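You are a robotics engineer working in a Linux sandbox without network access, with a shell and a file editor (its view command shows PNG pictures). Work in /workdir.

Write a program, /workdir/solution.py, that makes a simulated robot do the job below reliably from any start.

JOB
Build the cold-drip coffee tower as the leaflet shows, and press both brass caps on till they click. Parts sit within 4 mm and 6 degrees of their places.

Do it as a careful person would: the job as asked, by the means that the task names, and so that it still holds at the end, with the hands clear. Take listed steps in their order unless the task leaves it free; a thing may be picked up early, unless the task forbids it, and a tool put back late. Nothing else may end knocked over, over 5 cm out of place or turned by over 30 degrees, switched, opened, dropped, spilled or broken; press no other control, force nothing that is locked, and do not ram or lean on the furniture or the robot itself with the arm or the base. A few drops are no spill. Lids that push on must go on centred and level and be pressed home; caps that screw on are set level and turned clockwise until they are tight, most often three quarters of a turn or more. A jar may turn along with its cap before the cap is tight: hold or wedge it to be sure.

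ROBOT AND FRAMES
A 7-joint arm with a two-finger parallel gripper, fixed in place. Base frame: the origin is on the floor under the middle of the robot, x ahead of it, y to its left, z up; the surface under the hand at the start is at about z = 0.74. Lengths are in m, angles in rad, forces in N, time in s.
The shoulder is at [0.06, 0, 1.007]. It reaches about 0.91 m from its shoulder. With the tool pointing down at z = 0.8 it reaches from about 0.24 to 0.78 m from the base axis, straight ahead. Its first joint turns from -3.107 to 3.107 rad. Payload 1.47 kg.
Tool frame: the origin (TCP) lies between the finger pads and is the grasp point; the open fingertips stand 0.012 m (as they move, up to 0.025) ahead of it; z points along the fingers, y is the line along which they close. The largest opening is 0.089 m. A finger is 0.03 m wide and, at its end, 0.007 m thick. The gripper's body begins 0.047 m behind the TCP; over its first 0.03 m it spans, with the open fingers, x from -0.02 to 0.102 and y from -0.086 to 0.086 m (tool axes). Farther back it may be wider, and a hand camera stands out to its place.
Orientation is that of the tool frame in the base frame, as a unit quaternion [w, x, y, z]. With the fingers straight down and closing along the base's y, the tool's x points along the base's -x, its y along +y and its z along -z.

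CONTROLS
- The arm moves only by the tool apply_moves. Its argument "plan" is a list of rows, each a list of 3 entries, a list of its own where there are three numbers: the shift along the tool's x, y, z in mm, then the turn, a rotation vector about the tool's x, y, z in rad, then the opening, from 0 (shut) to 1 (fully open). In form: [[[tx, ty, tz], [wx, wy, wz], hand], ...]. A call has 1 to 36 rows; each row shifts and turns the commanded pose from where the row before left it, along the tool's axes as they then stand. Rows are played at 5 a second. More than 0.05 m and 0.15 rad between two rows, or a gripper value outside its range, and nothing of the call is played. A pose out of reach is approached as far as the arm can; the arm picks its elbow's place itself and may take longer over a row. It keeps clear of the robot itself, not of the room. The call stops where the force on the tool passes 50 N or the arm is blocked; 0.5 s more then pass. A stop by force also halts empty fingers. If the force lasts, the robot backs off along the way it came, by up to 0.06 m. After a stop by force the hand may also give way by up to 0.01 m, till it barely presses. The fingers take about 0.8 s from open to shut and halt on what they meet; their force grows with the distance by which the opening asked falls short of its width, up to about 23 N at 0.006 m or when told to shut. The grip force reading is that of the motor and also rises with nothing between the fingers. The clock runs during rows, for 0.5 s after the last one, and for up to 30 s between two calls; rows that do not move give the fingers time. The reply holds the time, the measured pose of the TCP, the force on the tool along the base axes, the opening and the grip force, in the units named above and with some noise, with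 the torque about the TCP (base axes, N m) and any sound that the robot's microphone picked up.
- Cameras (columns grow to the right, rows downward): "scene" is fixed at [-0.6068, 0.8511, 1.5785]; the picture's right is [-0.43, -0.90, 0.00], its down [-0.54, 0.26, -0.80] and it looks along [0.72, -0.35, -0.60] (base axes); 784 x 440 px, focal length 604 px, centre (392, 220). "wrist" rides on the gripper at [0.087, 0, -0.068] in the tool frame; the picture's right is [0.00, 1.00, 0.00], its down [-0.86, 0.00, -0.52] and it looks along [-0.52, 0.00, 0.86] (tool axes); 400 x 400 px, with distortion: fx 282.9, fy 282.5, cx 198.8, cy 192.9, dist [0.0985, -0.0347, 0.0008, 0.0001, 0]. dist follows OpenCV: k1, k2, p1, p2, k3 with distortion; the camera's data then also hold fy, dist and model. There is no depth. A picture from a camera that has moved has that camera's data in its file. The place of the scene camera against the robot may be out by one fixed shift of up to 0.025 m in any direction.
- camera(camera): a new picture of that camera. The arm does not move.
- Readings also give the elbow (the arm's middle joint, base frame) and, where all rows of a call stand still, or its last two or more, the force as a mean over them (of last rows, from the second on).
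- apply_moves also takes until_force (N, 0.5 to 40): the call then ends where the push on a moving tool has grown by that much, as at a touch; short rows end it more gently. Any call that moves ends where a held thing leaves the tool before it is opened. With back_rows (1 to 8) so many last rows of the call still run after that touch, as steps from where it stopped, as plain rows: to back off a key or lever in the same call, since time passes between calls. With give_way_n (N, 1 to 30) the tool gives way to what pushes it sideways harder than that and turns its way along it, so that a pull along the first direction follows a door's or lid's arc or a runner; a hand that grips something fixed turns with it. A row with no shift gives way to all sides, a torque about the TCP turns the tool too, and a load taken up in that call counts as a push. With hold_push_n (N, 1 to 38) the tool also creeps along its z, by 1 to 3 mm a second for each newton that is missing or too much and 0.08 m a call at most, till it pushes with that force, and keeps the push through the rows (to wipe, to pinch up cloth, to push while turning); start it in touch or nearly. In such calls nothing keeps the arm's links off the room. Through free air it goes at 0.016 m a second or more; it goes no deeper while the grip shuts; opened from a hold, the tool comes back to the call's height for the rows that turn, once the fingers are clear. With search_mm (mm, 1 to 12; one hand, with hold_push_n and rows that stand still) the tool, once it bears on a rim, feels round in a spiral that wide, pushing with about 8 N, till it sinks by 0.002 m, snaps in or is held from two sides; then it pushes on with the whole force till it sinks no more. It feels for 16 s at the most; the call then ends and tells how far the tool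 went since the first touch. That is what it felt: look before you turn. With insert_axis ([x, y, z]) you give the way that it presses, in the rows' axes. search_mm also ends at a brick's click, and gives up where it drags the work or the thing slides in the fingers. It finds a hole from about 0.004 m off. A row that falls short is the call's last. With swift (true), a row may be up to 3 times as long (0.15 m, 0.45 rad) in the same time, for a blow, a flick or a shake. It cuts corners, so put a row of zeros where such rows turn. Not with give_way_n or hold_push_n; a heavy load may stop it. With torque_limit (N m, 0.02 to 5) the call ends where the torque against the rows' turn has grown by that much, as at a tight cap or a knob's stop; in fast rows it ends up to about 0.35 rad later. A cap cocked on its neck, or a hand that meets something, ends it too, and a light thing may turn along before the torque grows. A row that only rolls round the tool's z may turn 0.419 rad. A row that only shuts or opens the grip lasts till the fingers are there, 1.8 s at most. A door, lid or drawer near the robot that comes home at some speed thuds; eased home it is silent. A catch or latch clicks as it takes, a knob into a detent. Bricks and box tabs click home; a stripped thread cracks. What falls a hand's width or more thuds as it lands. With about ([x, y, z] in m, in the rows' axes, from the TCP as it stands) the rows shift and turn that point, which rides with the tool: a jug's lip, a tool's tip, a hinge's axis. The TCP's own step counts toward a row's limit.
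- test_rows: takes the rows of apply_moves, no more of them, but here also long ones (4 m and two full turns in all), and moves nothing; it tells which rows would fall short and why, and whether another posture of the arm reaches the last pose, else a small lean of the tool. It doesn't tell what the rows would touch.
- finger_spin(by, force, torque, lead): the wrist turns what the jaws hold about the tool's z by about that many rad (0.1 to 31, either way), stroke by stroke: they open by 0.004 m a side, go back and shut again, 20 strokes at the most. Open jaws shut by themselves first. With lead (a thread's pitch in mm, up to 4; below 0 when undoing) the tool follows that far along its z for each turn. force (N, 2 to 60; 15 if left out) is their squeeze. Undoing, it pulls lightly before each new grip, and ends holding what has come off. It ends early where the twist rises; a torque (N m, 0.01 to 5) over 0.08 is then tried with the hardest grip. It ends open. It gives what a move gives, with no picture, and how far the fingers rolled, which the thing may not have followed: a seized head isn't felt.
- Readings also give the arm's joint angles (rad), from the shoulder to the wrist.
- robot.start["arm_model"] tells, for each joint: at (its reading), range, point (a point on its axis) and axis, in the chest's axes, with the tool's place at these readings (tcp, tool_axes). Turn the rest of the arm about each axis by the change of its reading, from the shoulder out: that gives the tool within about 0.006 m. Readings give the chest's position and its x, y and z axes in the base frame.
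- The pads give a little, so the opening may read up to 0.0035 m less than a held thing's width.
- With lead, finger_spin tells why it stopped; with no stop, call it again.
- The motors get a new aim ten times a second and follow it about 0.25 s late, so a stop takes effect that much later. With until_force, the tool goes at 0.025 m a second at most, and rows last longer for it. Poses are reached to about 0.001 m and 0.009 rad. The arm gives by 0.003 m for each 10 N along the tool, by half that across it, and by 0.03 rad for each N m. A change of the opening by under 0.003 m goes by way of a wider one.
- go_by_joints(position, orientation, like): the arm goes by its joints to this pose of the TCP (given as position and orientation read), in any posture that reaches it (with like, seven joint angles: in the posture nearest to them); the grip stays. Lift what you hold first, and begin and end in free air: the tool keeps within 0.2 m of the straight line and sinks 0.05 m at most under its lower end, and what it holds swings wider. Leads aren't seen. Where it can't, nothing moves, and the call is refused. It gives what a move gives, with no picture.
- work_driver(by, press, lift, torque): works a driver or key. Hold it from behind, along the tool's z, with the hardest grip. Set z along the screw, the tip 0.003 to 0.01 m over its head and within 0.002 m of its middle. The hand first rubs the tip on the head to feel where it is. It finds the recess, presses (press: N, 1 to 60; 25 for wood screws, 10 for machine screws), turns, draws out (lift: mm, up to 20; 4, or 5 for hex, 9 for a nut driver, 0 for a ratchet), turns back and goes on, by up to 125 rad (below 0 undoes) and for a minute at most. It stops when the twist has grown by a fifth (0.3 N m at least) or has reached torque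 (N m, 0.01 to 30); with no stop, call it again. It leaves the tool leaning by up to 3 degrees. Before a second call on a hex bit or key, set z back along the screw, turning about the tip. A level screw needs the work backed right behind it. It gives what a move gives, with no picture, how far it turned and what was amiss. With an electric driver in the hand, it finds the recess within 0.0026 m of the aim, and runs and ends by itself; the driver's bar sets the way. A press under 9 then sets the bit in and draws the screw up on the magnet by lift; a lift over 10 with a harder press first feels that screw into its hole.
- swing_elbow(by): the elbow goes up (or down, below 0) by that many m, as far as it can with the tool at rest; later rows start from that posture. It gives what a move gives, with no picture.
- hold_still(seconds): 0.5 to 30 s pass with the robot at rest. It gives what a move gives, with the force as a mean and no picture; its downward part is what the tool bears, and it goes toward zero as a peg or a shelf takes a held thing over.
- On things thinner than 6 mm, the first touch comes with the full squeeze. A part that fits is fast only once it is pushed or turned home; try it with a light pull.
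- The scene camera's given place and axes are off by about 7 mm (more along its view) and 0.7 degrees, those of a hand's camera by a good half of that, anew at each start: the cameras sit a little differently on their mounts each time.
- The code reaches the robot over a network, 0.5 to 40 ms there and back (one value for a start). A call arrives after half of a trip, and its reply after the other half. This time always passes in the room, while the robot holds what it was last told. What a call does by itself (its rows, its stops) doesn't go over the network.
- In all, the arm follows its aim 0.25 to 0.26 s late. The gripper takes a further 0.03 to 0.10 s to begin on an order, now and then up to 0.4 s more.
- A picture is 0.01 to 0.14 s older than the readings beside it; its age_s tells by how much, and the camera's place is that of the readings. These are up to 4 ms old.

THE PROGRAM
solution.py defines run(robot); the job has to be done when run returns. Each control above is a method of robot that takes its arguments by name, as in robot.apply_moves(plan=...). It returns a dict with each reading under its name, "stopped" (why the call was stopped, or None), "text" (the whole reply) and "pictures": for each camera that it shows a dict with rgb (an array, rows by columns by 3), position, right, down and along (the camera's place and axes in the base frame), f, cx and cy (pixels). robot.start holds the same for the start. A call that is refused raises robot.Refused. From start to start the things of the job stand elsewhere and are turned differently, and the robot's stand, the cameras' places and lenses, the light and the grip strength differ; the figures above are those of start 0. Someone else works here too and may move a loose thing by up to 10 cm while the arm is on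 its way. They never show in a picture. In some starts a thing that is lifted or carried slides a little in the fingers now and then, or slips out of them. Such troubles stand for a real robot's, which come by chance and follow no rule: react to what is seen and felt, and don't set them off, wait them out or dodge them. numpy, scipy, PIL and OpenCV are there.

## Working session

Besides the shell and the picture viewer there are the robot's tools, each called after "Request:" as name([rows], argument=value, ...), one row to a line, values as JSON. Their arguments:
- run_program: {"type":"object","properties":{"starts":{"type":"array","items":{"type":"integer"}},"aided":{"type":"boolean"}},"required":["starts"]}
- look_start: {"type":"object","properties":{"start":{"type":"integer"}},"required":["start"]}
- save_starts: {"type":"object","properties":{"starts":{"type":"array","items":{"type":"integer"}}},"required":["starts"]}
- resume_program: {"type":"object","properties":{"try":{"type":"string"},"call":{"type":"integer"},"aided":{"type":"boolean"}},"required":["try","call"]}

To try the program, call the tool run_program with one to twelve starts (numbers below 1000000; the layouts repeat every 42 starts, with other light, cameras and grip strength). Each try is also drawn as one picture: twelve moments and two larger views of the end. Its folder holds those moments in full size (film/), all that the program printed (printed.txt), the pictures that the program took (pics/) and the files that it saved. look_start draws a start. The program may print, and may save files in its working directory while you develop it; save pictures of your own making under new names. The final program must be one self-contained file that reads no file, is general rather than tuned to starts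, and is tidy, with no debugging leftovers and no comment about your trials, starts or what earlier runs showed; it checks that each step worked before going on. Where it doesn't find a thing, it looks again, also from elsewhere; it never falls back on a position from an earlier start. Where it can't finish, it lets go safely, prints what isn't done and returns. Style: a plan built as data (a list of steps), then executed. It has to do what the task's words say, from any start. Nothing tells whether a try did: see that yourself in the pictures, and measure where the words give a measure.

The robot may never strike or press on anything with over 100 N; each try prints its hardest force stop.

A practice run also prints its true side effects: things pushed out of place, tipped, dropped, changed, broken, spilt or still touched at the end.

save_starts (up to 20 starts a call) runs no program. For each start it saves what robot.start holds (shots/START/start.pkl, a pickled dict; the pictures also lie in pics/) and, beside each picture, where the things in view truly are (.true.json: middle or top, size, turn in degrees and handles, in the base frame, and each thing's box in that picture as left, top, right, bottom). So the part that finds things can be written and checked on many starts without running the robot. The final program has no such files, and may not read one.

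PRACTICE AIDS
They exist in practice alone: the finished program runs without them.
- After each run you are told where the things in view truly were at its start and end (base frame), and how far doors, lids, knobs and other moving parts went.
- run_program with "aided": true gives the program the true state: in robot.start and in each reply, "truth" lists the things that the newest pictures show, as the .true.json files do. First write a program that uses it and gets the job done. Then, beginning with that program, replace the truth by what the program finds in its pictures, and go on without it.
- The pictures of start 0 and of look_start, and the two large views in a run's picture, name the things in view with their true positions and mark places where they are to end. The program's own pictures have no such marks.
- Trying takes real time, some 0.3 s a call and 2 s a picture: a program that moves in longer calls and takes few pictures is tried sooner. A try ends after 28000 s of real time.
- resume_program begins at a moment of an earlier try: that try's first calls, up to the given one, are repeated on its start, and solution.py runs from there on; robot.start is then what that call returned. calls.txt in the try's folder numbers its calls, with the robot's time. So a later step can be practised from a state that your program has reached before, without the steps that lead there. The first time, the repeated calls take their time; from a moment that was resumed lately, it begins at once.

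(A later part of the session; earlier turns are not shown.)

```bash
cd /workdir && ls -la . src dev v | head -100 && cat src/a_data.py
```

```text
.:
total 56
drwxr-xr-x  9 agent agent 4096 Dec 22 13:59 .
drwxr-xr-x 22 root  root  4096 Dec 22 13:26 ..
drwxr-xr-x  2 agent agent 4096 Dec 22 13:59 dev
-rw-r--r--  1 agent agent  581 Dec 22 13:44 grid.py
-rw-r--r--  1 agent agent  356 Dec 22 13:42 mont.py
drwxr-xr-x  2 agent agent 4096 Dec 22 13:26 pics
drwxr-xr-x  9 agent agent 4096 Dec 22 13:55 runs
drwxr-xr-x 62 agent agent 4096 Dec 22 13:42 shots
-rw-r--r--  1 agent agent 5780 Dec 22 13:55 solution.py
drwxr-xr-x  2 agent agent 4096 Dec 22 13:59 src
drwxr-xr-x  3 agent agent 4096 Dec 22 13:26 start0
-rw-r--r--  1 agent agent  936 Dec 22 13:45 tri.py
drwxr-xr-x  2 agent agent 4096 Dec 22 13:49 v

dev:
total 48
drwxr-xr-x 2 agent agent 4096 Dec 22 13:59 .
drwxr-xr-x 9 agent agent 4096 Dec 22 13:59 ..
-rw-r--r-- 1 agent agent 1972 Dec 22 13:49 ba.py
-rw-r--r-- 1 agent agent 3255 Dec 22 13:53 cal.py
-rw-r--r-- 1 agent agent 3212 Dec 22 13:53 cal38.pkl
-rw-r--r-- 1 agent agent 1006 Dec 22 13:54 cover.py
-rw-r--r-- 1 agent agent 4654 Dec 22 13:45 lib0.py
-rw-r--r-- 1 agent agent  542 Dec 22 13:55 surv.py
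-rw-r--r-- 1 agent agent 1948 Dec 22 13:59 tsurvey.py
-rw-r--r-- 1 agent agent 6134 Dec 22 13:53 vis0.py

src:
total 36
drwxr-xr-x 2 agent agent  4096 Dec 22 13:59 .
drwxr-xr-x 9 agent agent  4096 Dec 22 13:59 ..
-rw-r--r-- 1 agent agent 10733 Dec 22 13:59 a_data.py
-rw-r--r-- 1 agent agent 15517 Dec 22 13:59 b_vision.py

v:
total 35560
drwxr-xr-x 2 agent agent    4096 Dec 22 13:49 .
drwxr-xr-x 9 agent agent    4096 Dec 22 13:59 ..
-rw-r--r-- 1 agent agent  947155 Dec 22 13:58 a.png
-rw-r--r-- 1 agent agent 2390432 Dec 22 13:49 b.png
-rw-r--r-- 1 agent agent 3276969 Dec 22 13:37 m0.png
-rw-r--r-- 1 agent agent 3140668 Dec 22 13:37 m1.png
-rw-r--r-- 1 agent agent 3230120 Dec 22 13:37 m2.png
-rw-r--r-- 1 agent agent 3305347 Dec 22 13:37 m3.png
-rw-r--r-- 1 agent agent 2396681 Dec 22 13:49 p0.png
-rw-r--r-- 1 agent agent 2440434 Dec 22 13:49 p1.png
-rw-r--r-- 1 agent agent 2583535 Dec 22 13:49 p2.png
-rw-r--r-- 1 agent agent 2361720 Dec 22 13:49 p3.png
-rw-r--r-- 1 agent agent 2436919 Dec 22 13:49 p4.png
-rw-r--r-- 1 agent agent 2560756 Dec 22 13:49 p5.png
-rw-r--r-- 1 agent agent 2401031 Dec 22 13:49 p6.png
-rw-r--r-- 1 agent agent 2906539 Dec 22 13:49 p7.png
"""Builds the cold-drip coffee tower in the order of its leaflet.

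Things are found by fitting their outlines to the wrist camera's pictures; the
same fit calibrates that camera. Each part is looked at before it is gripped,
in the hand before it is seated, and on the tower after it is let go.
"""
import itertools
from dataclasses import dataclass
from functools import cached_property
from typing import NamedTuple

import cv2
import numpy as np
from scipy.spatial import ConvexHull
from scipy.spatial.transform import Rotation

MM = 0.001
UP = np.array([0.0, 0.0, 1.0])
TABLE = 0.741
PIN = 66 * MM


# ---------------------------------------------------------------- the plan

class Step(NamedTuple):
    action: str    # "fit" a loose part, or "press" a fitted one home
    part: str
    side: int      # 0 on the tower's axis, -1 or 1 on one of its two pins
    height: float  # of the part's foot over the base's foot, mm
    travel: float  # from the first possible touch down to the seat, mm


PLAN = [
    Step("fit", "beaker", 0, 18, 6),
    Step("fit", "dark post", 1, 24, 22),
    Step("fit", "dark post", -1, 24, 22),
    Step("fit", "dark shelf", 0, 112, 32),
    Step("fit", "grounds cup", 0, 110, 14),
    Step("fit", "mesh filter", 0, 128, 36),
    Step("fit", "drip ring", 0, 158, 6),
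    Step("fit", "pale post", 1, 124, 20),
    Step("fit", "pale post", -1, 124, 20),
    Step("fit", "pale shelf", 0, 204, 22),
    Step("fit", "brass cap", 1, 216, 10),
    Step("press", "brass cap", 1, 216, 10),
    Step("fit", "brass cap", -1, 216, 10),
    Step("press", "brass cap", -1, 216, 10),
    Step("fit", "dripper", 0, 196, 20),
    Step("fit", "water flask", 0, 222, 10),
    Step("fit", "flask lid", 0, 290, 6),
]


class Trouble(Exception):
    """Something did not work; the message says what."""


# ---------------------------------------------------------------- geometry

def turn(x=0.0, y=0.0, z=0.0):
    """The rotation matrix of a rotation vector."""
    return cv2.Rodrigues(np.array([x, y, z], float))[0]


def rotvec(matrix):
    return Rotation.from_matrix(matrix).as_rotvec()


def wrap(angle):
    return (angle + np.pi) % (2 * np.pi) - np.pi


def length(vectors):
    return np.sqrt(np.einsum("...i,...i", vectors, vectors))


def unit(vectors):
    return vectors / (length(vectors)[..., None] + 1e-12)


def circle(radius, height, count):
    angles = np.arange(count) * 2 * np.pi / count
    return np.c_[radius * np.cos(angles), radius * np.sin(angles), np.full(count, height)]


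def disc(centre, radius, step):
    """A level grid of points around centre."""
    ticks = np.arange(-round(radius / step), round(radius / step) + 1) * step
    x, y = np.meshgrid(ticks, ticks)
    inside = np.hypot(x, y) <= radius + step / 2
    return centre + np.c_[x[inside], y[inside], np.zeros(inside.sum())]


class Pose(NamedTuple):
    p: np.ndarray
    R: np.ndarray

    def __matmul__(self, other):
        return Pose(self.p + self.R @ other.p, self.R @ other.R)

    def inverse(self):
        return Pose(-self.p @ self.R, self.R.T)

    def outward(self, points):
        return np.asarray(points) @ self.R.T + self.p

    def inward(self, points):
        return (points - self.p) @ self.R

    def shifted(self, by):
        return Pose(self.p + by, self.R)

    def raised(self, by):
        return self.shifted(UP * by)

    @property
    def yaw(self):
        return np.arctan2(self.R[1, 0], self.R[0, 0])

    @property
    def tilt(self):
        return np.arccos(np.clip(self.R[2, 2], -1, 1))


# ---------------------------------------------------------------- the kit

class Hold(NamedTuple):
    """Where the pads go on an upright part, in mm."""
    width: float
    tip: float    # height of the fingertips
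    floor: float  # no corner of a finger may go lower
    top: float    # where the gripped face ends


@dataclass
class Shape:
    """A thing's form in mm, with the origin under the middle of its foot."""
    drums: tuple = ()   # upright cylinders: x, radius, low, high
    rims: tuple = ()    # round edges that show: x, radius, height
    boxes: tuple = ()   # y, half length, half width, height
    lines: tuple = ()   # other straight edges that show: start, end
    bore: float = 0     # inner radius of a see-through vessel
    rest: float = 0     # how high over the table it is kept
    count: int = 1
    hold: Hold = None
    swatch: tuple = ()  # radius and height of a circle that shows its colour
    tint: tuple = ()    # that colour against the mat's: log red/green, blue/green, green

    @property
    def is_round(self):
        return not self.boxes and not self.lines

    @cached_property
    def height(self):
        return MM * max([drum[3] for drum in self.drums] + [box[3] for box in self.boxes] + [0])

    @cached_property
    def radius(self):
        return MM * max([drum[1] for drum in self.drums] + [box[2] for box in self.boxes] + [0])

    @cached_property
    def outline(self):
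        """Rows of point, tangent and bulge; a drum's side lies by its bulge off the axis."""
        rows = []

        def add_line(start, end, bulge=0.0, gap=2.5):
            start, span = np.array(start, float), np.subtract(end, start)
            count = max(1, int(length(span) / gap))
            rows.extend([*(start + span * (i + 0.5) / count) * MM, *unit(span), bulge * MM] for i in range(count))

        for x, radius, height in self.rims:
            for point in circle(radius, height, max(20, int(2.5 * radius))):
                rows.append([*(point + [x, 0, 0]) * MM, -point[1] / radius, point[0] / radius, 0, 0])
        for (x, radius, low, high), side in itertools.product(self.drums, (-1, 1)):
            if high - low > 8:
                add_line([x, 0, low + 2], [x, 0, high - 2], side * radius)
        for y, dx, dy, height in self.boxes:
            corners = [[a * dx, y + b * dy, height] for a, b in ((1, 1), (-1, 1), (-1, -1), (1, -1))]
            for i in range(4):
                add_line(corners[i - 1], corners[i])
        for start, end in self.lines:
            add_line(start, end, gap=12)
        return np.array(rows)

    def hides(self, points, eye):
        """Which points (in this shape's frame) lie behind it as seen from the eye."""
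        start = points / MM
        ray = eye / MM - start
        ray[np.abs(ray) < 1e-9] = 1e-9
        skin = 0.3

        def slab(axis, low, high):
            ends = (np.array([[low + skin], [high - skin]]) - start[:, axis]) / ray[:, axis]
            return np.clip(np.sort(ends, axis=0), 0, 1)

        hidden = np.zeros(len(points), bool)
        for x, radius, low, high in self.drums:
            enter, leave = slab(2, low, high)
            off, way = start[:, :2] - [x, 0], ray[:, :2]
            nearest = np.clip(-(off * way).sum(1) / (way * way).sum(1), enter, leave)
            hidden |= (enter < leave) & (length(off + nearest[:, None] * way) < radius - skin)
        for y, dx, dy, height in self.boxes:
            slabs = np.array([slab(0, -dx, dx), slab(1, y - dy, y + dy), slab(2, 0, height)])
            hidden |= slabs[:, 0].max(0) < slabs[:, 1].min(0)
        return hidden


def post_shape(body, total, tint):
    return Shape(drums=((0, 11, 0, body), (0, 5, body, total)), rims=((0, 11, body), (0, 11, 0)), rest=8,
                 count=2, hold=Hold(22, body - 26, 0, body), swatch=(3, body - 25), tint=tint)


def shelf_shape(hole, tint):
    return Shape(boxes=((0, 82, 28, 12),), rims=((0, hole, 12), (-66, 6, 12), (66, 6, 12)), rest=12,
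                 hold=Hold(56, 2, 1.5, 12), swatch=((hole + 28) / 2, 12), tint=tint)


LEAFLET_SLOPE = np.radians(60)


def leaflet_shape():
    def spot(x, y):
        return x, y * np.cos(LEAFLET_SLOPE), 4 + y * np.sin(LEAFLET_SLOPE)

    return Shape(lines=(*((spot(-200, y), spot(200, y)) for y in (0, 8, 94, 182, 270, 300)),
                        *((spot(x, 8), spot(x, 270)) for x in (-210, -201, -121, -40.5, 40.5, 121, 201, 210))))


SHAPES = {
    "base": Shape(boxes=((0, 95, 55, 24),), drums=((-66, 5, 24, 46), (66, 5, 24, 46)),
                  rims=((0, 29.25, 24),), swatch=(42, 24), tint=(0.2, 0.0, -0.9)),
    "rack": Shape(boxes=((-45, 80, 5, 12), (45, 80, 5, 12), (0, 5, 40, 10))),
    "peg board": Shape(boxes=((0, 95, 24, 8),)),
    "leaflet": leaflet_shape(),
    "beaker": Shape(drums=((0, 28, 0, 78),), rims=((0, 28, 78), (0, 25.5, 78), (0, 26, 0)), bore=25.5,
                    hold=Hold(56, 54, 0, 78), swatch=(12, 30), tint=(-0.12, 0.15, -0.3)),
    "dark post": post_shape(88, 120, tint=(0.3, -0.15, -1.2)),
    "pale post": post_shape(80, 102, tint=(0.2, -0.25, -0.45)),
    "dark shelf": shelf_shape(21, tint=(0.2, 0.0, -0.8)),
    "pale shelf": shelf_shape(14, tint=(0.12, -0.15, -0.05)),
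    "grounds cup": Shape(drums=((0, 28, 16, 54), (0, 20, 1, 16)), bore=25.5,
                         rims=((0, 28, 54), (0, 25.5, 54), (0, 28, 17), (0, 18, 0)),
                         hold=Hold(56, 30, 17, 54), swatch=(14, 28), tint=(0.35, -0.5, -0.6)),
    "mesh filter": Shape(drums=((0, 23.3, 0, 2.2), (0, 3, 2.2, 18.5), (0, 6.5, 18.5, 30)),
                         rims=((0, 23.3, 2), (0, 6.5, 18.5)),
                         hold=Hold(13, 19, 4, 29), swatch=(16, 2), tint=(-0.05, 0.2, -0.3)),
    "drip ring": Shape(drums=((0, 28, 6, 16), (0, 24, 0, 6)), rims=((0, 28, 16), (0, 18, 16), (0, 28, 6)),
                       hold=Hold(56, 7.5, 3, 16), swatch=(23, 16), tint=(-0.05, 0.2, -1.3)),
    "brass cap": Shape(drums=((0, 11, 0, 12), (0, 7, 12, 17)), rims=((0, 11, 0), (0, 11, 12), (0, 7, 16.8)),
                       count=2, hold=Hold(22, 3.5, 2.5, 12), swatch=(5, 8), tint=(0.3, -1.5, -0.5)),
    "dripper": Shape(drums=((0, 20.8, 20, 36), (0, 13, 0, 20)),
                     rims=((0, 20.7, 36), (0, 17.5, 36), (0, 20.8, 20)),
                     hold=Hold(41.5, 23, 22, 36), swatch=(12, 28), tint=(0.3, -1.5, -0.6)),
    "water flask": Shape(drums=((0, 29, 12, 74), (0, 16, 1, 12)), bore=26.5,
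                         rims=((0, 29, 74), (0, 26.5, 74), (0, 29, 13), (0, 14, 0)),
                         hold=Hold(58, 50, 13, 74), swatch=(12, 35), tint=(-0.12, 0.15, -0.25)),
    "flask lid": Shape(drums=((0, 29, 6, 12), (0, 9, 12, 28), (0, 25, 0, 6)),
                       rims=((0, 29, 12), (0, 29, 6), (0, 9, 26), (0, 9, 13.3)),
                       hold=Hold(18, 16, 15, 26), swatch=(20, 12), tint=(0.25, -0.05, -0.9)),
}
PARTS = [name for name, shape in SHAPES.items() if shape.hold]


@dataclass(eq=False)
class Thing:
    name: str
    pose: Pose
    score: float = 0.0

    @property
    def shape(self):
        return SHAPES[self.name]

    @property
    def middle(self):
        return self.pose.outward(UP * self.shape.height / 2)
```

```bash
cd /workdir && cat src/b_vision.py
```

```text
# ---------------------------------------------------------------- seeing

OPEN = 0.089
FOUND = 0.45  # share of an outline that must meet edges for the thing to count as seen


def tip_depth(opening):
    """How far the fingertips stand ahead of the TCP; they swing on 55 mm links."""
    return np.sqrt(0.055 ** 2 - (opening / 2 - 0.009) ** 2) - 0.030


class Mount:
    """The wrist camera's pose in the tool frame."""

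    def __init__(self):
        axes = np.array([[0, 1, 0], [-0.856, 0, -0.517], [-0.517, 0, 0.856]])
        self.pose = Pose(np.array([0.0866, 0, -0.0682]), unit(axes).T)


class View:
    """A wrist picture, with the tool's pose and opening when it was taken."""

    def __init__(self, picture, tool, opening, mount):
        self.tool, self.opening, self.mount = tool, opening, mount
        self.focal = float(picture["f"]), float(picture.get("fy", picture["f"]))
        self.centre = float(picture["cx"]), float(picture["cy"])
        self.dist = [float(k) for k in picture.get("dist", [0] * 5)]
        self.image = cv2.GaussianBlur(picture["rgb"].astype(np.float32), (0, 0), 0.6)
        self.image *= 160 / max(np.percentile(self.image, 85), 40)
        self.aim()

    def aim(self):
        """Places the camera by its mount and maps the edges that the fingers leave free."""
        self.camera = self.tool @ self.mount.pose
        free = np.zeros(self.image.shape[:2], np.uint8)
        free[1:-1, 1:-1] = 1
        tip = tip_depth(self.opening)
        section = ((0, 0), (0.008, 0), (0, 0.06), (0.03, 0.06))
        for side in (-1, 1):
            corners = [[x, side * (self.opening / 2 + out), tip - back]
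                       for x in (-0.016, 0.016) for out, back in section]
            pixels = self.project(self.tool.outward(corners))
            cv2.fillConvexPoly(free, cv2.convexHull(pixels.round().astype(np.int32)), 0)
        self.free = cv2.erode(free, np.ones((5, 5), np.uint8))
        dx, dy = (cv2.Sobel(self.image, -1, *order, scale=1 / 8) for order in ((1, 0), (0, 1)))
        xx, xy, yy = (cv2.GaussianBlur(square.sum(2), (0, 0), 0.7) for square in (dx * dx, dx * dy, dy * dy))
        strength = xx + yy + 20
        self.field = np.dstack([(yy - xx) / strength, -2 * xy / strength, np.ones_like(xx)]) * self.free[..., None]

    def distort(self, x, y):
        k1, k2, p1, p2, k3 = self.dist
        r2 = np.minimum(x * x + y * y, 1.5)
        gain = 1 + r2 * (k1 + r2 * (k2 + r2 * k3)) + 2 * (p1 * y + p2 * x)
        return np.stack([(x * gain + p2 * r2) * self.focal[0] + self.centre[0],
                         (y * gain + p1 * r2) * self.focal[1] + self.centre[1]], -1)

    def project(self, points):
        local = self.camera.inward(points)
        flat = np.clip(local[..., :2] / np.maximum(local[..., 2:], 1e-3), -5, 5)
        return self.distort(flat[..., 0], flat[..., 1])

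    def shows(self, points):
        return sample(self.free, self.project(points)[None], cv2.INTER_NEAREST)[0] > 0


def sample(image, pixels, how=cv2.INTER_LINEAR):
    return cv2.remap(image, np.asarray(pixels, np.float32), None, how)


def unhidden(view, points, others):
    seen = view.shows(points)
    for other in others:
        if seen.any():
            seen &= ~other.shape.hides(other.pose.inward(points), other.pose.inward(view.camera.p))
    return seen


class Edges(NamedTuple):
    points: np.ndarray  # the outline's points in sight
    slopes: np.ndarray  # how many pixels each moves across the outline per metre of shift
    gaps: np.ndarray    # pixels from each to the picture's edge; nan where there is none


def match_edges(view, thing, others, reach):
    """Looks for the picture's edge within reach pixels of each outline point."""
    shape, pose, eye = thing.shape, thing.pose, view.camera.p
    points, tangents = pose.outward(shape.outline[:, :3]), shape.outline[:, 3:6] @ pose.R.T
    points = points + shape.outline[:, 6:] * grazing(tangents, eye - points, shape.outline[:, 6:])
    seen = unhidden(view, points, [other for other in others if other is not thing])
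    if not shape.bore:
        seen &= ~shape.hides(pose.inward(points), pose.inward(eye))
    seen &= length(np.cross(tangents, unit(eye - points))) > 0.15
    if not seen.any():
        return Edges(np.zeros((0, 3)), np.zeros((0, 3)), np.zeros(0))
    points, tangents = points[seen], tangents[seen]
    pixels = view.project(points)
    rates = (view.project(points[:, None] + 1e-5 * np.eye(3)) - pixels[:, None]) / 1e-5
    along = unit(np.einsum("ni,nij->nj", tangents, rates))
    across = along[:, ::-1] * [-1, 1]
    offsets = np.arange(-reach - 1, reach + 1.1, 0.5)
    line = pixels[:, None] + across[:, None] * offsets[:, None]
    before, on, after = (sample(view.image, line + k * along[:, None], cv2.INTER_CUBIC) for k in (-1, 0, 1))
    profile = (before + on + after) / 3
    contrast = length(profile[:, 2:] - profile[:, :-2])
    left, peak, right = contrast[:, :-2], contrast[:, 1:-1], contrast[:, 2:]
    askew = length(after - before)[:, 2:-2] / 2
    offsets = offsets[2:-2]
    is_edge = (peak >= left) & (peak > right) & (peak > 3.5) & (askew < 0.5 * peak)
    merit = is_edge * np.sqrt(peak) * np.exp(-0.5 * (offsets / (0.6 * reach)) ** 2)
    best = np.arange(len(points)), merit.argmax(1)
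    bend = np.minimum(left[best] - 2 * peak[best] + right[best], -1e-6)
    gaps = offsets[best[1]] + 0.25 * (left[best] - right[best]) / bend
    return Edges(points, np.einsum("nij,nj->ni", rates, across), np.where(is_edge[best], gaps, np.nan))


def grazing(axes, to_eye, bulge):
    """From a drum's axis toward the line where the sight grazes it, per unit of bulge."""
    aside = np.cross(axes, to_eye)
    near = np.clip(bulge / (length(aside)[:, None] + 1e-9), -1, 1)
    return unit(aside) * np.sqrt(1 - near ** 2) + np.cross(unit(aside), axes) * near


def outline_match(views, thing, others=()):
    """The share of the outline in sight that lies on edges, and the share that is in sight."""
    edges = [match_edges(view, thing, others, 1.5) for view in views]
    hits = sum((np.abs(e.gaps) < np.maximum(0.7, 0.5 * MM * length(e.slopes))).sum() for e in edges)
    seen = sum(len(e.gaps) for e in edges)
    return hits / (seen + 8), seen / len(thing.shape.outline)


def edge_equations(edges, pivot, axes, reach):
    """Weighted rows (shift, turn about the pivot, both along axes) and gaps for least squares."""
    met = ~np.isnan(edges.gaps)
    slopes, gaps = edges.slopes[met], edges.gaps[met]
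    weights = 1 / np.sqrt(1 + (gaps / (0.3 * reach)) ** 2)
    rows = np.c_[slopes @ axes, np.cross(edges.points[met] - pivot, slopes) @ axes]
    return rows * weights[:, None], gaps * weights


def nudged(pose, change, pivot, axes):
    rotation = turn(*axes @ change[3:])
    return Pose(pivot + axes @ change[:3] + rotation @ (pose.p - pivot), rotation @ pose.R)


def fit(views, group, slack, others=(), reaches=(4, 3, 2, 1.5), axes=np.eye(3), pivot=None):
    """Moves the group of things as one body onto the edges; slack is the likely error (mm, degrees)."""
    stiffness = 1 / np.maximum(np.r_[np.multiply(slack[:3], MM), np.radians(slack[3:])], 1e-6) ** 2
    pivot = group[0].middle if pivot is None else pivot
    total = np.zeros(6)
    for reach in reaches:
        pairs = [edge_equations(match_edges(view, thing, others, reach), pivot, axes, reach)
                 for view in views for thing in group]
        rows, gaps = (np.concatenate(column) for column in zip(*pairs))
        change = np.linalg.solve(rows.T @ rows + np.diag(stiffness), rows.T @ gaps - stiffness * total)
        total += change
        for thing in group:
            thing.pose = nudged(thing.pose, change, pivot, axes)


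def calibrate(views, things, reaches):
    """Fits the camera's mount together with the things' places."""
    mount = views[0].mount
    size = 6 * (1 + len(things))
    damping = np.diag(np.tile([0.005] * 3 + [0.02] * 3, 1 + len(things)) ** -2.0)
    for reach in reaches:
        normal, right = damping.copy(), np.zeros(size)
        for view, (i, thing) in itertools.product(views, enumerate(things)):
            edges = match_edges(view, thing, things, reach)
            own, gaps = edge_equations(edges, thing.middle, np.eye(3), reach)
            rows = np.c_[-edge_equations(edges, view.camera.p, view.tool.R, reach)[0], own]
            index = np.r_[0:6, 6 * i + 6:6 * i + 12]
            normal[np.ix_(index, index)] += rows.T @ rows
            right[index] += rows.T @ gaps
        changes = np.linalg.solve(normal, right).reshape(-1, 6)
        mount.pose = nudged(mount.pose, changes[0], mount.pose.p, np.eye(3))
        for thing, change in zip(things, changes[1:]):
            thing.pose = nudged(thing.pose, change, thing.middle, np.eye(3))
        for view in views:
            view.aim()


def agreement(views, outline, places, rotations):
    """How well the outline runs along edges, for each place and each rotation."""
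    total = np.zeros((2, len(places), len(rotations)))
    batch = max(1, min(30000, 100000 // (len(rotations) * len(outline))))
    for view in views:
        to_camera = np.swapaxes(rotations, 1, 2) @ view.camera.R
        points, tangents = (np.moveaxis(part @ to_camera, -1, 0).astype(np.float32)
                            for part in (outline[:, :3], outline[:, 3:6]))
        bulge = outline[:, 6].astype(np.float32)
        origins = view.camera.inward(places).astype(np.float32)
        near = np.flatnonzero(np.abs(origins[:, :2]).max(1) < 0.7 * origins[:, 2] + np.abs(points).max())
        for first in range(0, len(near), batch):
            chunk = near[first:first + batch]
            x, y, z = origins[chunk].T[..., None, None] + points[:, None]
            z = np.maximum(z, 0.02)
            x, y = x / z, y / z
            dx, dy = tangents[0] - x * tangents[2], tangents[1] - y * tangents[2]
            squared = dx * dx + dy * dy + 1e-6
            aside = bulge / z * np.sqrt(squared + (x * dy - y * dx) ** 2) / squared
            pixels = view.distort(x - dy * aside, y + dx * aside)
            field = sample(view.field, pixels.reshape(len(chunk), -1, 2)).reshape(*x.shape, 3)
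            along = (field[..., 0] * (dx * dx - dy * dy) + field[..., 1] * 2 * dx * dy) / squared
            total[:, chunk] += along.sum(-1), field[..., 2].sum(-1)
    return total[0] / (total[1] + 0.7 * len(outline))


def thinned(rows, count):
    return rows[np.linspace(0, len(rows) - 1, min(count, len(rows))).astype(int)]


def best_poses(views, outline, places, rotations, count=1, apart=0.012):
    """The poses, no two at the same place, where the outline agrees best with the edges."""
    rotations = np.array(rotations)
    scores = np.hstack([agreement(views, outline, places, rotations[first:first + 100])
                        for first in range(0, len(rotations), 100)])
    best, poses = scores.max(1), []
    while len(poses) < count and best.max() > -1:
        i = best.argmax()
        poses.append(Pose(places[i], rotations[scores[i].argmax()]))
        best[length(places[:, :2] - places[i, :2]) < apart] = -1
    return poses


def log_tint(views, points, others=()):
    """The median colour at the points as log red/green, blue/green and green; None if out of sight."""
    colours = np.vstack([sample(view.image, view.project(points)[None])[0][unhidden(view, points, others)]
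                         for view in views])
    if not len(colours):
        return None
    red, green, blue = np.log(colours + 4).T
    return np.median([red - green, blue - green, green], axis=1)


def rate(views, thing, mat_tint, others=()):
    """Scores a thing by its outline, and lower the more its colour is off."""
    thing.score, _ = outline_match(views, thing, others)
    if mat_tint is not None and thing.shape.tint:
        points = thing.pose.outward(circle(*thing.shape.swatch, 12) * MM)
        tint = log_tint(views, points, [other for other in others if other is not thing])
        if tint is not None:
            known = np.array(thing.shape.tint)
            off = np.abs(tint - mat_tint - known) / ([0.12, 0.15, 0.5] + 0.3 * np.abs(known))
            thing.score /= 1 + max(0.0, off.max() - 1) ** 2
    return thing


def spins(step, span=2 * np.pi):
    return [turn(z=angle) for angle in np.arange(0, span - 1e-6, step)]


def rest_slack(thing):
    """How far a thing's pose on the table may differ from a rough guess."""
    if thing.name == "base":
        return 10, 10, 2, 0, 0, 5
    return (5, 5, 1, 1, 1, 0) if thing.shape.is_round else (5, 5, 4, 5, 5, 5)


def find_upright(views, name, centre, radius, mat_tint, others=()):
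    """Likely places of an upright thing around centre, which lies on the table; best first."""
    shape = SHAPES[name]
    outline = shape.outline
    from_above = ~shape.hides(outline[:, :3], UP * 0.4) | (outline[:, 6] != 0) | bool(shape.bore)
    around_axis = thinned(outline[from_above & (length(outline[:, :2]) < 0.0295)], 36 if shape.is_round else 20)
    is_shelf = name in PARTS and not shape.is_round
    rests = (0, 6, 12) if is_shelf else (shape.rest,)
    places = np.vstack([disc(centre + UP * rest * MM, radius, 3 * MM) for rest in rests])
    poses = best_poses(views, around_axis, places, [np.eye(3)], 4 + 2 * shape.count if shape.is_round else 10)
    if not shape.is_round:
        tilts = [np.eye(3)]
        if is_shelf:
            tilts += [turn(x=a) for a in (-0.28, 0.28)] + [turn(y=a) for a in (-0.14, -0.08, 0.08, 0.14)]
        rotations = [spin @ tilt for spin in spins(np.radians(2), np.pi) for tilt in tilts]
        poses = [best_poses(views, thinned(outline, 60), pose.p[None], rotations)[0] for pose in poses]
    things = [Thing(name, pose) for pose in poses]
    for thing in things:
        fit(views, [thing], rest_slack(thing), reaches=(3, 2, 1.5) if shape.is_round else (5, 4, 3, 2, 1.5))
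        rate(views, thing, mat_tint, others)
    return sorted(things, key=lambda thing: -thing.score)


def find_fixture(views, name, centre, radius, rotations, others):
    """The best place of a thing that is only to be kept clear of."""
    outline = SHAPES[name].outline
    poses = best_poses(views, thinned(outline, 50), disc(centre, radius, 4 * MM), rotations, 4)
    things = [Thing(name, pose) for pose in poses]
    for thing in things:
        fit(views, [thing], (10, 10, 0, 0, 0, 5), others, (4, 3, 2))
        rate(views, thing, None, others)
    return max(things, key=lambda thing: thing.score)


def find_leaflet(views, base, heading):
    """The leaflet behind the base: its level lines give yaw and distance, the others its side."""
    outline = SHAPES["leaflet"].outline
    level = outline[(outline[:, 3] > 0.9) & (np.abs(outline[:, 0]) < 0.12)]
    things = []
    for yaw in heading - np.pi / 2 + np.radians(np.arange(-50, 50)):
        axes = turn(z=yaw)
        pose = best_poses(views, level, base.p + np.outer(np.arange(0.04, 0.45, 0.002), axes[:, 1]), [axes])[0]
        places = pose.p + np.outer(np.arange(-0.3, 0.3, 0.003), axes[:, 0])
        scores = agreement(views, outline[::3], places, axes[None])[:, 0]
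        things.append(Thing("leaflet", Pose(places[scores.argmax()], axes), scores.max()))
    leaflet = max(things, key=lambda thing: thing.score)
    fit(views, [leaflet], (10, 10, 0, 0, 0, 3))
    return rate(views, leaflet, None)


def overlap(one, other):
    """Whether two things claim the same spot."""
    return length(one.middle[:2] - other.middle[:2]) < 0.75 * (one.shape.radius + other.shape.radius)
```

```bash
cd /workdir && cat dev/lib0.py dev/surv.py dev/tsurvey.py
```

```text
import numpy as np, pickle, cv2, time
from scipy.spatial.transform import Rotation as Rot
np.set_printoptions(suppress=True,linewidth=200,precision=4)
def q2R(q): return Rot.from_quat([q[1],q[2],q[3],q[0]]).as_matrix()
def R2q(R):
    x,y,z,w=Rot.from_matrix(R).as_quat(); return [float(w),float(x),float(y),float(z)]
def rot(v): return cv2.Rodrigues(np.asarray(v,float))[0]
def rotvec(R): return Rot.from_matrix(R).as_rotvec()
def wrap(a): return (a+np.pi)%(2*np.pi)-np.pi
def hand(yaw,lean=0.):
    # camera side (tool x) points along yaw; lean swings the fingers toward that side
    return rot([0,0,yaw])@rot([0,-lean,0])@np.diag([1.,-1,-1])
CAM=np.array([.087,0,-.068]); ALONG=np.array([-.5184,0,.8551]); SH=np.array([.06,0,1.007])
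def bearing(p): return np.arctan2(p[1],p[0]-.06)
class Kin:
    def __init__(s,st):
        m=st['arm_model']; c=np.array(st['chest position'])
        s.at=np.array(m['at']); s.lo,s.hi=np.array(m['range']).T
        s.pt=np.array(m['point'])+c; s.ax=np.array(m['axis']); s.ax/=np.linalg.norm(s.ax,axis=1)[:,None]
        s.tcp=np.array(m['tcp'])+c; s.R=Rot.from_matrix(np.array(m['tool_axes']).T).as_matrix()
    def fk(s,q):
        R=np.eye(3);t=np.zeros(3);A=[];P=[]
        for i in range(7):
            A.append(R@s.ax[i]);P.append(R@s.pt[i]+t)
            Ri=rot(s.ax[i]*(q[i]-s.at[i])); t=t+R@(s.pt[i]-Ri@s.pt[i]); R=R@Ri
        return R@s.tcp+t,R@s.R,np.array(A),np.array(P)
    def ik(s,p,R):
        b=bearing(p); yaw=np.arctan2(R[0,1],-R[1,1])
        q0=np.array([b,.3,0,1.5,0,1.2,wrap(b-yaw)]); q=q0.copy()
        for it in range(60):
            pp,RR,A,P=s.fk(q); e=np.r_[p-pp,.3*rotvec(R@RR.T),-.1*q[2]]
            if np.linalg.norm(e)<1e-4: return q
            J=np.vstack([np.cross(A,pp-P).T,.3*A.T,[0,0,.1,0,0,0,0]])
            d=np.linalg.solve(J.T@J+1e-5*np.eye(7),J.T@e); q=q+d*min(1,.4/np.abs(d).max())
            q=np.clip(q,s.lo+.03,s.hi-.03); q[3]=max(q[3],.6)
        return None
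class Arm:
    def __init__(s,robot):
        s.r=robot; s.take(robot.start); s.g=min(1,s.last['opening']/.089); s.shots=[]; s.truth={}
        s.kin=Kin(robot.start) if 'arm_model' in robot.start else None
    def take(s,r): s.last=r; s.p=np.array(r['position']); s.R=q2R(r['orientation']); return r
    def rows(s,poses,g):
        out=[];p,R=s.p,s.R
        for p2,R2 in poses:
            out.append([(R.T@(p2-p)*1000).tolist(),rotvec(R.T@R2).tolist(),g]); p,R=p2,R2
        return out
    def play(s,poses,g=None,tag='',**kw):
        g=s.g if g is None else g; s.g=g
        for i in range(0,len(poses),36):
            s.take(s.r.apply_moves(plan=s.rows(poses[i:i+36],g),**kw))
            if s.last['stopped']: break
        p,R=poses[-1]; s.say(tag,p,R); return s.last
    def say(s,tag,p=None,R=None):
        L=s.last
        p=s.p if p is None else p; R=s.R if R is None else R
        print(f"{L['time']:.1f}",tag,s.p,'err',np.round((s.p-p)*1000,1),np.round(rotvec(R.T@s.R),3),'F',L['contact_force'],'T',L['wrist_torque'],'w',L['opening'],L['gripper_force'],'|',L['stopped'],'|',[l for l in L['text'].split('\n') if l.split(':')[0] not in L])
    def line(s,p,R=None,g=None,step=.04,ang=.12,still=0,**kw):
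        R=s.R if R is None else R; p=np.array(p,float); rv=rotvec(s.R.T@R)
        n=max(1,int(np.ceil(max(np.linalg.norm(p-s.p)/step,np.linalg.norm(rv)/ang))))
        return s.play([(s.p+(p-s.p)*t,s.R@rot(rv*t)) for t in np.arange(1,n+1)/n]+[(p,R)]*still,g,**kw)
    def fly(s,p,R,g=None,**kw):
        p=np.array(p,float)
        def par(p,R):
            b=bearing(p); yaw=np.arctan2(R[0,1],-R[1,1])
            return np.r_[b,np.hypot(p[0]-.06,p[1]),p[2],wrap(yaw-b),rotvec(hand(yaw).T@R)]
        a,b=par(s.p,s.R),par(p,R)
        j7=s.last['joint angles'][6]; a[3]=-j7+wrap(a[3]+j7)
        d=b-a; n=int(np.ceil(max(np.linalg.norm([d[0]*max(a[1],b[1]),d[1],d[2]])/.045,(abs(d[0]+d[3])+np.linalg.norm(d[4:]))/.14,1)))
        poses=[]
        for t in np.arange(1,n+1)/n:
            x=a+d*t; poses.append((np.array([.06+x[1]*np.cos(x[0]),x[1]*np.sin(x[0]),x[2]]),hand(x[0]+x[3])@rot(x[4:])))
        return s.play(poses,g,**kw)
    def jump(s,p,R):
        q=s.kin.ik(p,R)
        s.take(s.r.go_by_joints(position=list(map(float,p)),orientation=R2q(R),like=q.tolist())); s.say('jump',p,R); print(q,s.last['joint angles'])
    def view(s,target,dist,yaw,lean):
        R=hand(yaw,lean); c=np.array(target)-R@ALONG*dist
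        return c-R@CAM,R
    def snap(s,tag='',cam='wrist'):
        r=s.r.camera(camera=cam); r['tag']=tag; r['last']={k:v for k,v in s.last.items() if k!='pictures'}; s.shots.append(r); return r
    def save(s): pickle.dump(s.shots,open('shots.pkl','wb'))
SURVEY=[(.2,.04,.4,.5),(.25,-.15,1.3,.35),(.2,-.07,2.7,.1),(0,-.15,0,.15),(-.16,.05,0,.5),(-.3,.02,-.7,.45),(-.26,-.17,-1.6,.35),(-.17,.02,-2.9,0.1)]
def survey_poses(B,SURVEY=SURVEY):
    b=bearing(B); out=[]
    for lat,rad,yaw,lean in SURVEY:
        t=np.r_[B[:2],.75]+rot([0,0,b])@[rad,lat,0]; R=hand(b+yaw,lean); al=R@np.array([-.4,0,.92])
        p=t-R@CAM; p=p+al*(1.08-p[2])/al[2]
        r=np.hypot(p[0]-.06,p[1]); r2=np.clip(r,.3,.61+.24*lean*np.cos(yaw)); p[:2]=SH[:2]+(p[:2]-SH[:2])*r2/r
        out.append((p,R))
    return out
import sys,pickle,time,glob
exec(open('src/a_data.py').read()+open('src/b_vision.py').read())
np.set_printoptions(suppress=True,linewidth=200,precision=2)
NAME={'tower base':'base','coffee beaker':'beaker','brass dripper':'dripper'}
def tool(r):
    w,x,y,z=r['orientation']; return Pose(np.array(r['position']),Rotation.from_quat([x,y,z,w]).as_matrix())
for f in sys.argv[1:]:
    S=pickle.load(open(f,'rb')); st=S.pop(); T=st['truth']; m=Mount(); t0=time.time()
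    V=[View(s['pictures']['wrist'],tool(s['last']),s['last']['opening'],m) for s in S]
    def show(t):
        d=min(((t.middle-x['centre'])*1000 for x in T if NAME.get(x['name'],x['name'])==t.name),key=length); return f"{t.score:.2f} {d.round(1) if length(d)<8 else 'X'} {np.degrees(t.pose.tilt):.1f}"
    c=V[0].camera.p.copy(); c[2]=TABLE
    B=find_upright(V[:1],'base',c,.3,None); print(f,[show(b) for b in B[:3]],time.time()-t0); base=B[0]
    calibrate(V,[base],(16,12,8,6,4,3,2,2)); rate(V,base,None); print(show(base),(m.pose.p-Mount().pose.p)*1000,rotvec(m.pose.R@Mount().pose.R.T)*1000,time.time()-t0)
    mat=log_tint(V,base.pose.outward(np.vstack([circle(r,0,40) for r in (.115,.13,.145)])))
    all_=[base]
    for n in PARTS:
        C=find_upright(V,n,base.pose.p,.45,mat); all_+=C[:SHAPES[n].count]
        print(n,[show(b) for b in C[:4]],log_tint(V,C[0].pose.outward(circle(*SHAPES[n].swatch,12)*MM))-mat,round(time.time()-t0,1))
    calibrate(V,all_,(2,1.5,1.5)); print((m.pose.p-Mount().pose.p)*1000,rotvec(m.pose.R@Mount().pose.R.T)*1000,time.time()-t0)
    print([show(rate(V,t,mat,all_)) for t in all_])
    L=find_leaflet(V,base.pose,np.arctan2(base.pose.p[1],base.pose.p[0]-.06)); print(L.pose.p,np.degrees(L.pose.yaw),L.score,time.time()-t0)
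    c=np.mean([t.pose.p for t in all_ if 'shelf' in t.name],0); c[2]=base.pose.p[2]
    L=find_fixture(V,'rack',c,.12,spins(np.radians(4),np.pi),all_); print(L.pose.p,np.degrees(L.pose.yaw),L.score,time.time()-t0)
```

View /workdir/start0/pics/000_scene.png

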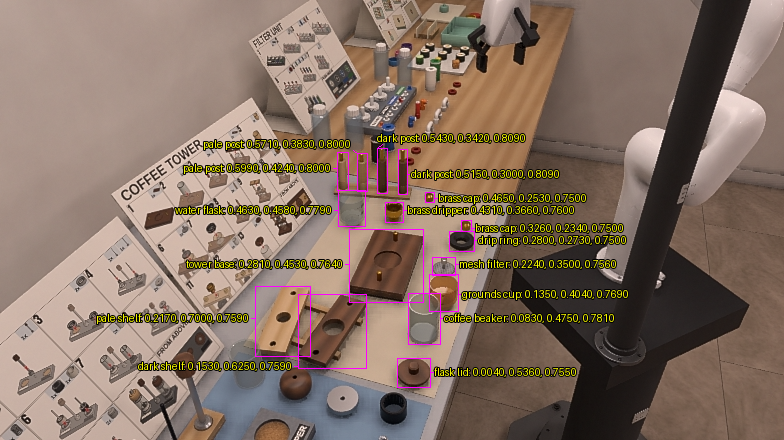

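View /workdir/start0/pics/000_wrist.png

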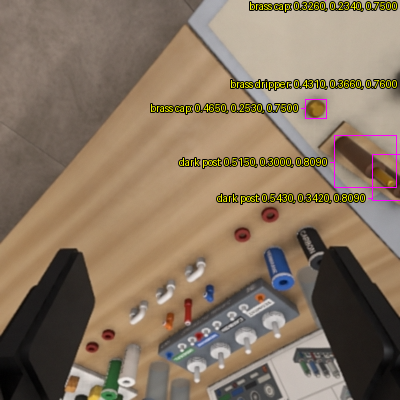

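```bash
cd /workdir && ls runs runs/*/ | head -100; cat shots/0/pics/000_scene.true.json | head -80; cat grid.py
```

```text
runs:
002_start1
005_start0
006_start38
007_start38
008_start30
008_start40
008_start7

runs/002_start1/:
pics

runs/005_start0/:
calls.txt
film
film.png
pics
printed.txt
shots.pkl
solution.py

runs/006_start38/:
calls.txt
film
film.png
pics
printed.txt
shots.pkl
solution.py

runs/007_start38/:
calls.txt
film
film.png
pics
printed.txt
shots.pkl
solution.py

runs/008_start30/:
calls.txt
film
film.png
pics
printed.txt
shots.pkl
solution.py

runs/008_start40/:
calls.txt
film
film.png
pics
printed.txt
shots.pkl
solution.py

runs/008_start7/:
calls.txt
film
film.png
pics
printed.txt
shots.pkl
solution.py
{"time_s": 0.0, "things": [{"name": "tower base", "centre": [0.281, 0.453, 0.764], "size": [0.19, 0.11, 0.046], "yaw": -40.0, "tilt": 0, "foot_top_z": [0.741, 0.787], "box": [349, 229, 423, 302]}, {"name": "coffee beaker", "centre": [0.083, 0.475, 0.781], "size": [0.056, 0.056, 0.078], "yaw": -44.0, "tilt": 0, "foot_top_z": [0.742, 0.82], "box": [408, 293, 440, 344]}, {"name": "dark post", "centre": [0.515, 0.3, 0.809], "size": [0.022, 0.022, 0.12], "yaw": -34.0, "tilt": 0, "foot_top_z": [0.749, 0.869], "box": [398, 149, 407, 194]}, {"name": "pale post", "centre": [0.571, 0.383, 0.8], "size": [0.022, 0.022, 0.102], "yaw": -34.0, "tilt": 0, "foot_top_z": [0.749, 0.851], "box": [357, 153, 367, 191]}, {"name": "dark post", "centre": [0.543, 0.342, 0.809], "size": [0.022, 0.022, 0.12], "yaw": -34.0, "tilt": 0, "foot_top_z": [0.749, 0.869], "box": [377, 148, 387, 193]}, {"name": "pale post", "centre": [0.599, 0.424, 0.8], "size": [0.022, 0.022, 0.102], "yaw": -34.0, "tilt": 0, "foot_top_z": [0.749, 0.851], "box": [337, 152, 348, 190]}, {"name": "dark shelf",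 "centre": [0.153, 0.625, 0.759], "size": [0.164, 0.056, 0.012], "yaw": -49.0, "tilt": 0, "foot_top_z": [0.753, 0.765], "box": [298, 294, 366, 368]}, {"name": "pale shelf", "centre": [0.217, 0.7, 0.759], "size": [0.164, 0.056, 0.012], "yaw": -34.0, "tilt": 0, "foot_top_z": [0.753, 0.765], "box": [255, 286, 310, 356]}, {"name": "grounds cup", "centre": [0.135, 0.404, 0.769], "size": [0.056, 0.056, 0.054], "yaw": -21.0, "tilt": 0, "foot_top_z": [0.742, 0.796], "box": [429, 274, 458, 311]}, {"name": "mesh filter", "centre": [0.224, 0.35, 0.756], "size": [0.047, 0.047, 0.03], "yaw": -35.0, "tilt": 0, "foot_top_z": [0.741, 0.771], "box": [432, 257, 455, 275]}, {"name": "drip ring", "centre": [0.28, 0.273, 0.75], "size": [0.056, 0.056, 0.016], "yaw": -130.0, "tilt": 0, "foot_top_z": [0.742, 0.758], "box": [449, 231, 474, 251]}, {"name": "brass dripper", "centre": [0.431, 0.366, 0.76], "size": [0.042, 0.042, 0.036], "yaw": 9.0, "tilt": 0, "foot_top_z": [0.741, 0.778], "box": [385, 202, 403, 222]}, {"name": "water flask", "centre": [0.463, 0.458, 0.779], "size": [0.058, 0.058, 0.074], "yaw": -58.0, "tilt": 0, "foot_top_z": [0.741, 0.816], "box": [338, 190, 365, 226]}, {"name": "flask lid", "centre": [0.004, 0.536, 0.755], "size": [0.058, 0.058, 0.028], "yaw": 5.0, "tilt": 0, "foot_top_z": [0.741, 0.769], "box": [397, 358, 430, 387]}, {"name": "brass cap", "centre": [0.326, 0.234, 0.75], "size": [0.022, 0.022, 0.017], "yaw": -54.0, "tilt": 0, "foot_top_z": [0.742, 0.759], "box": [461, 220, 471, 231]}, {"name": "brass cap", "centre": [0.465, 0.253, 0.75], "size": [0.022, 0.022, 0.017], "yaw": -96.0, "tilt": 0, "foot_top_z": [0.742, 0.759], "box": [425, 192, 434, 202]}]}import sys,cv2,numpy as np
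out,cols,scale=sys.argv[1],int(sys.argv[2]),float(sys.argv[3])
ims=[]
for f in sys.argv[4:]:
    im=cv2.resize(cv2.imread(f),None,fx=scale,fy=scale,interpolation=cv2.INTER_CUBIC if scale>1 else cv2.INTER_AREA)
    cv2.putText(im,f.split('/')[-1][:-4],(5,15),0,.5,(0,0,255),1); ims.append(im)
H=max(i.shape[0] for i in ims);W=max(i.shape[1] for i in ims)
ims=[np.pad(i,((0,H-i.shape[0]),(0,W-i.shape[1]),(0,0))) for i in ims]
while len(ims)%cols: ims.append(ims[0]*0)
cv2.imwrite(out,np.vstack([np.hstack(ims[k:k+cols]) for k in range(0,len(ims),cols)]))
```

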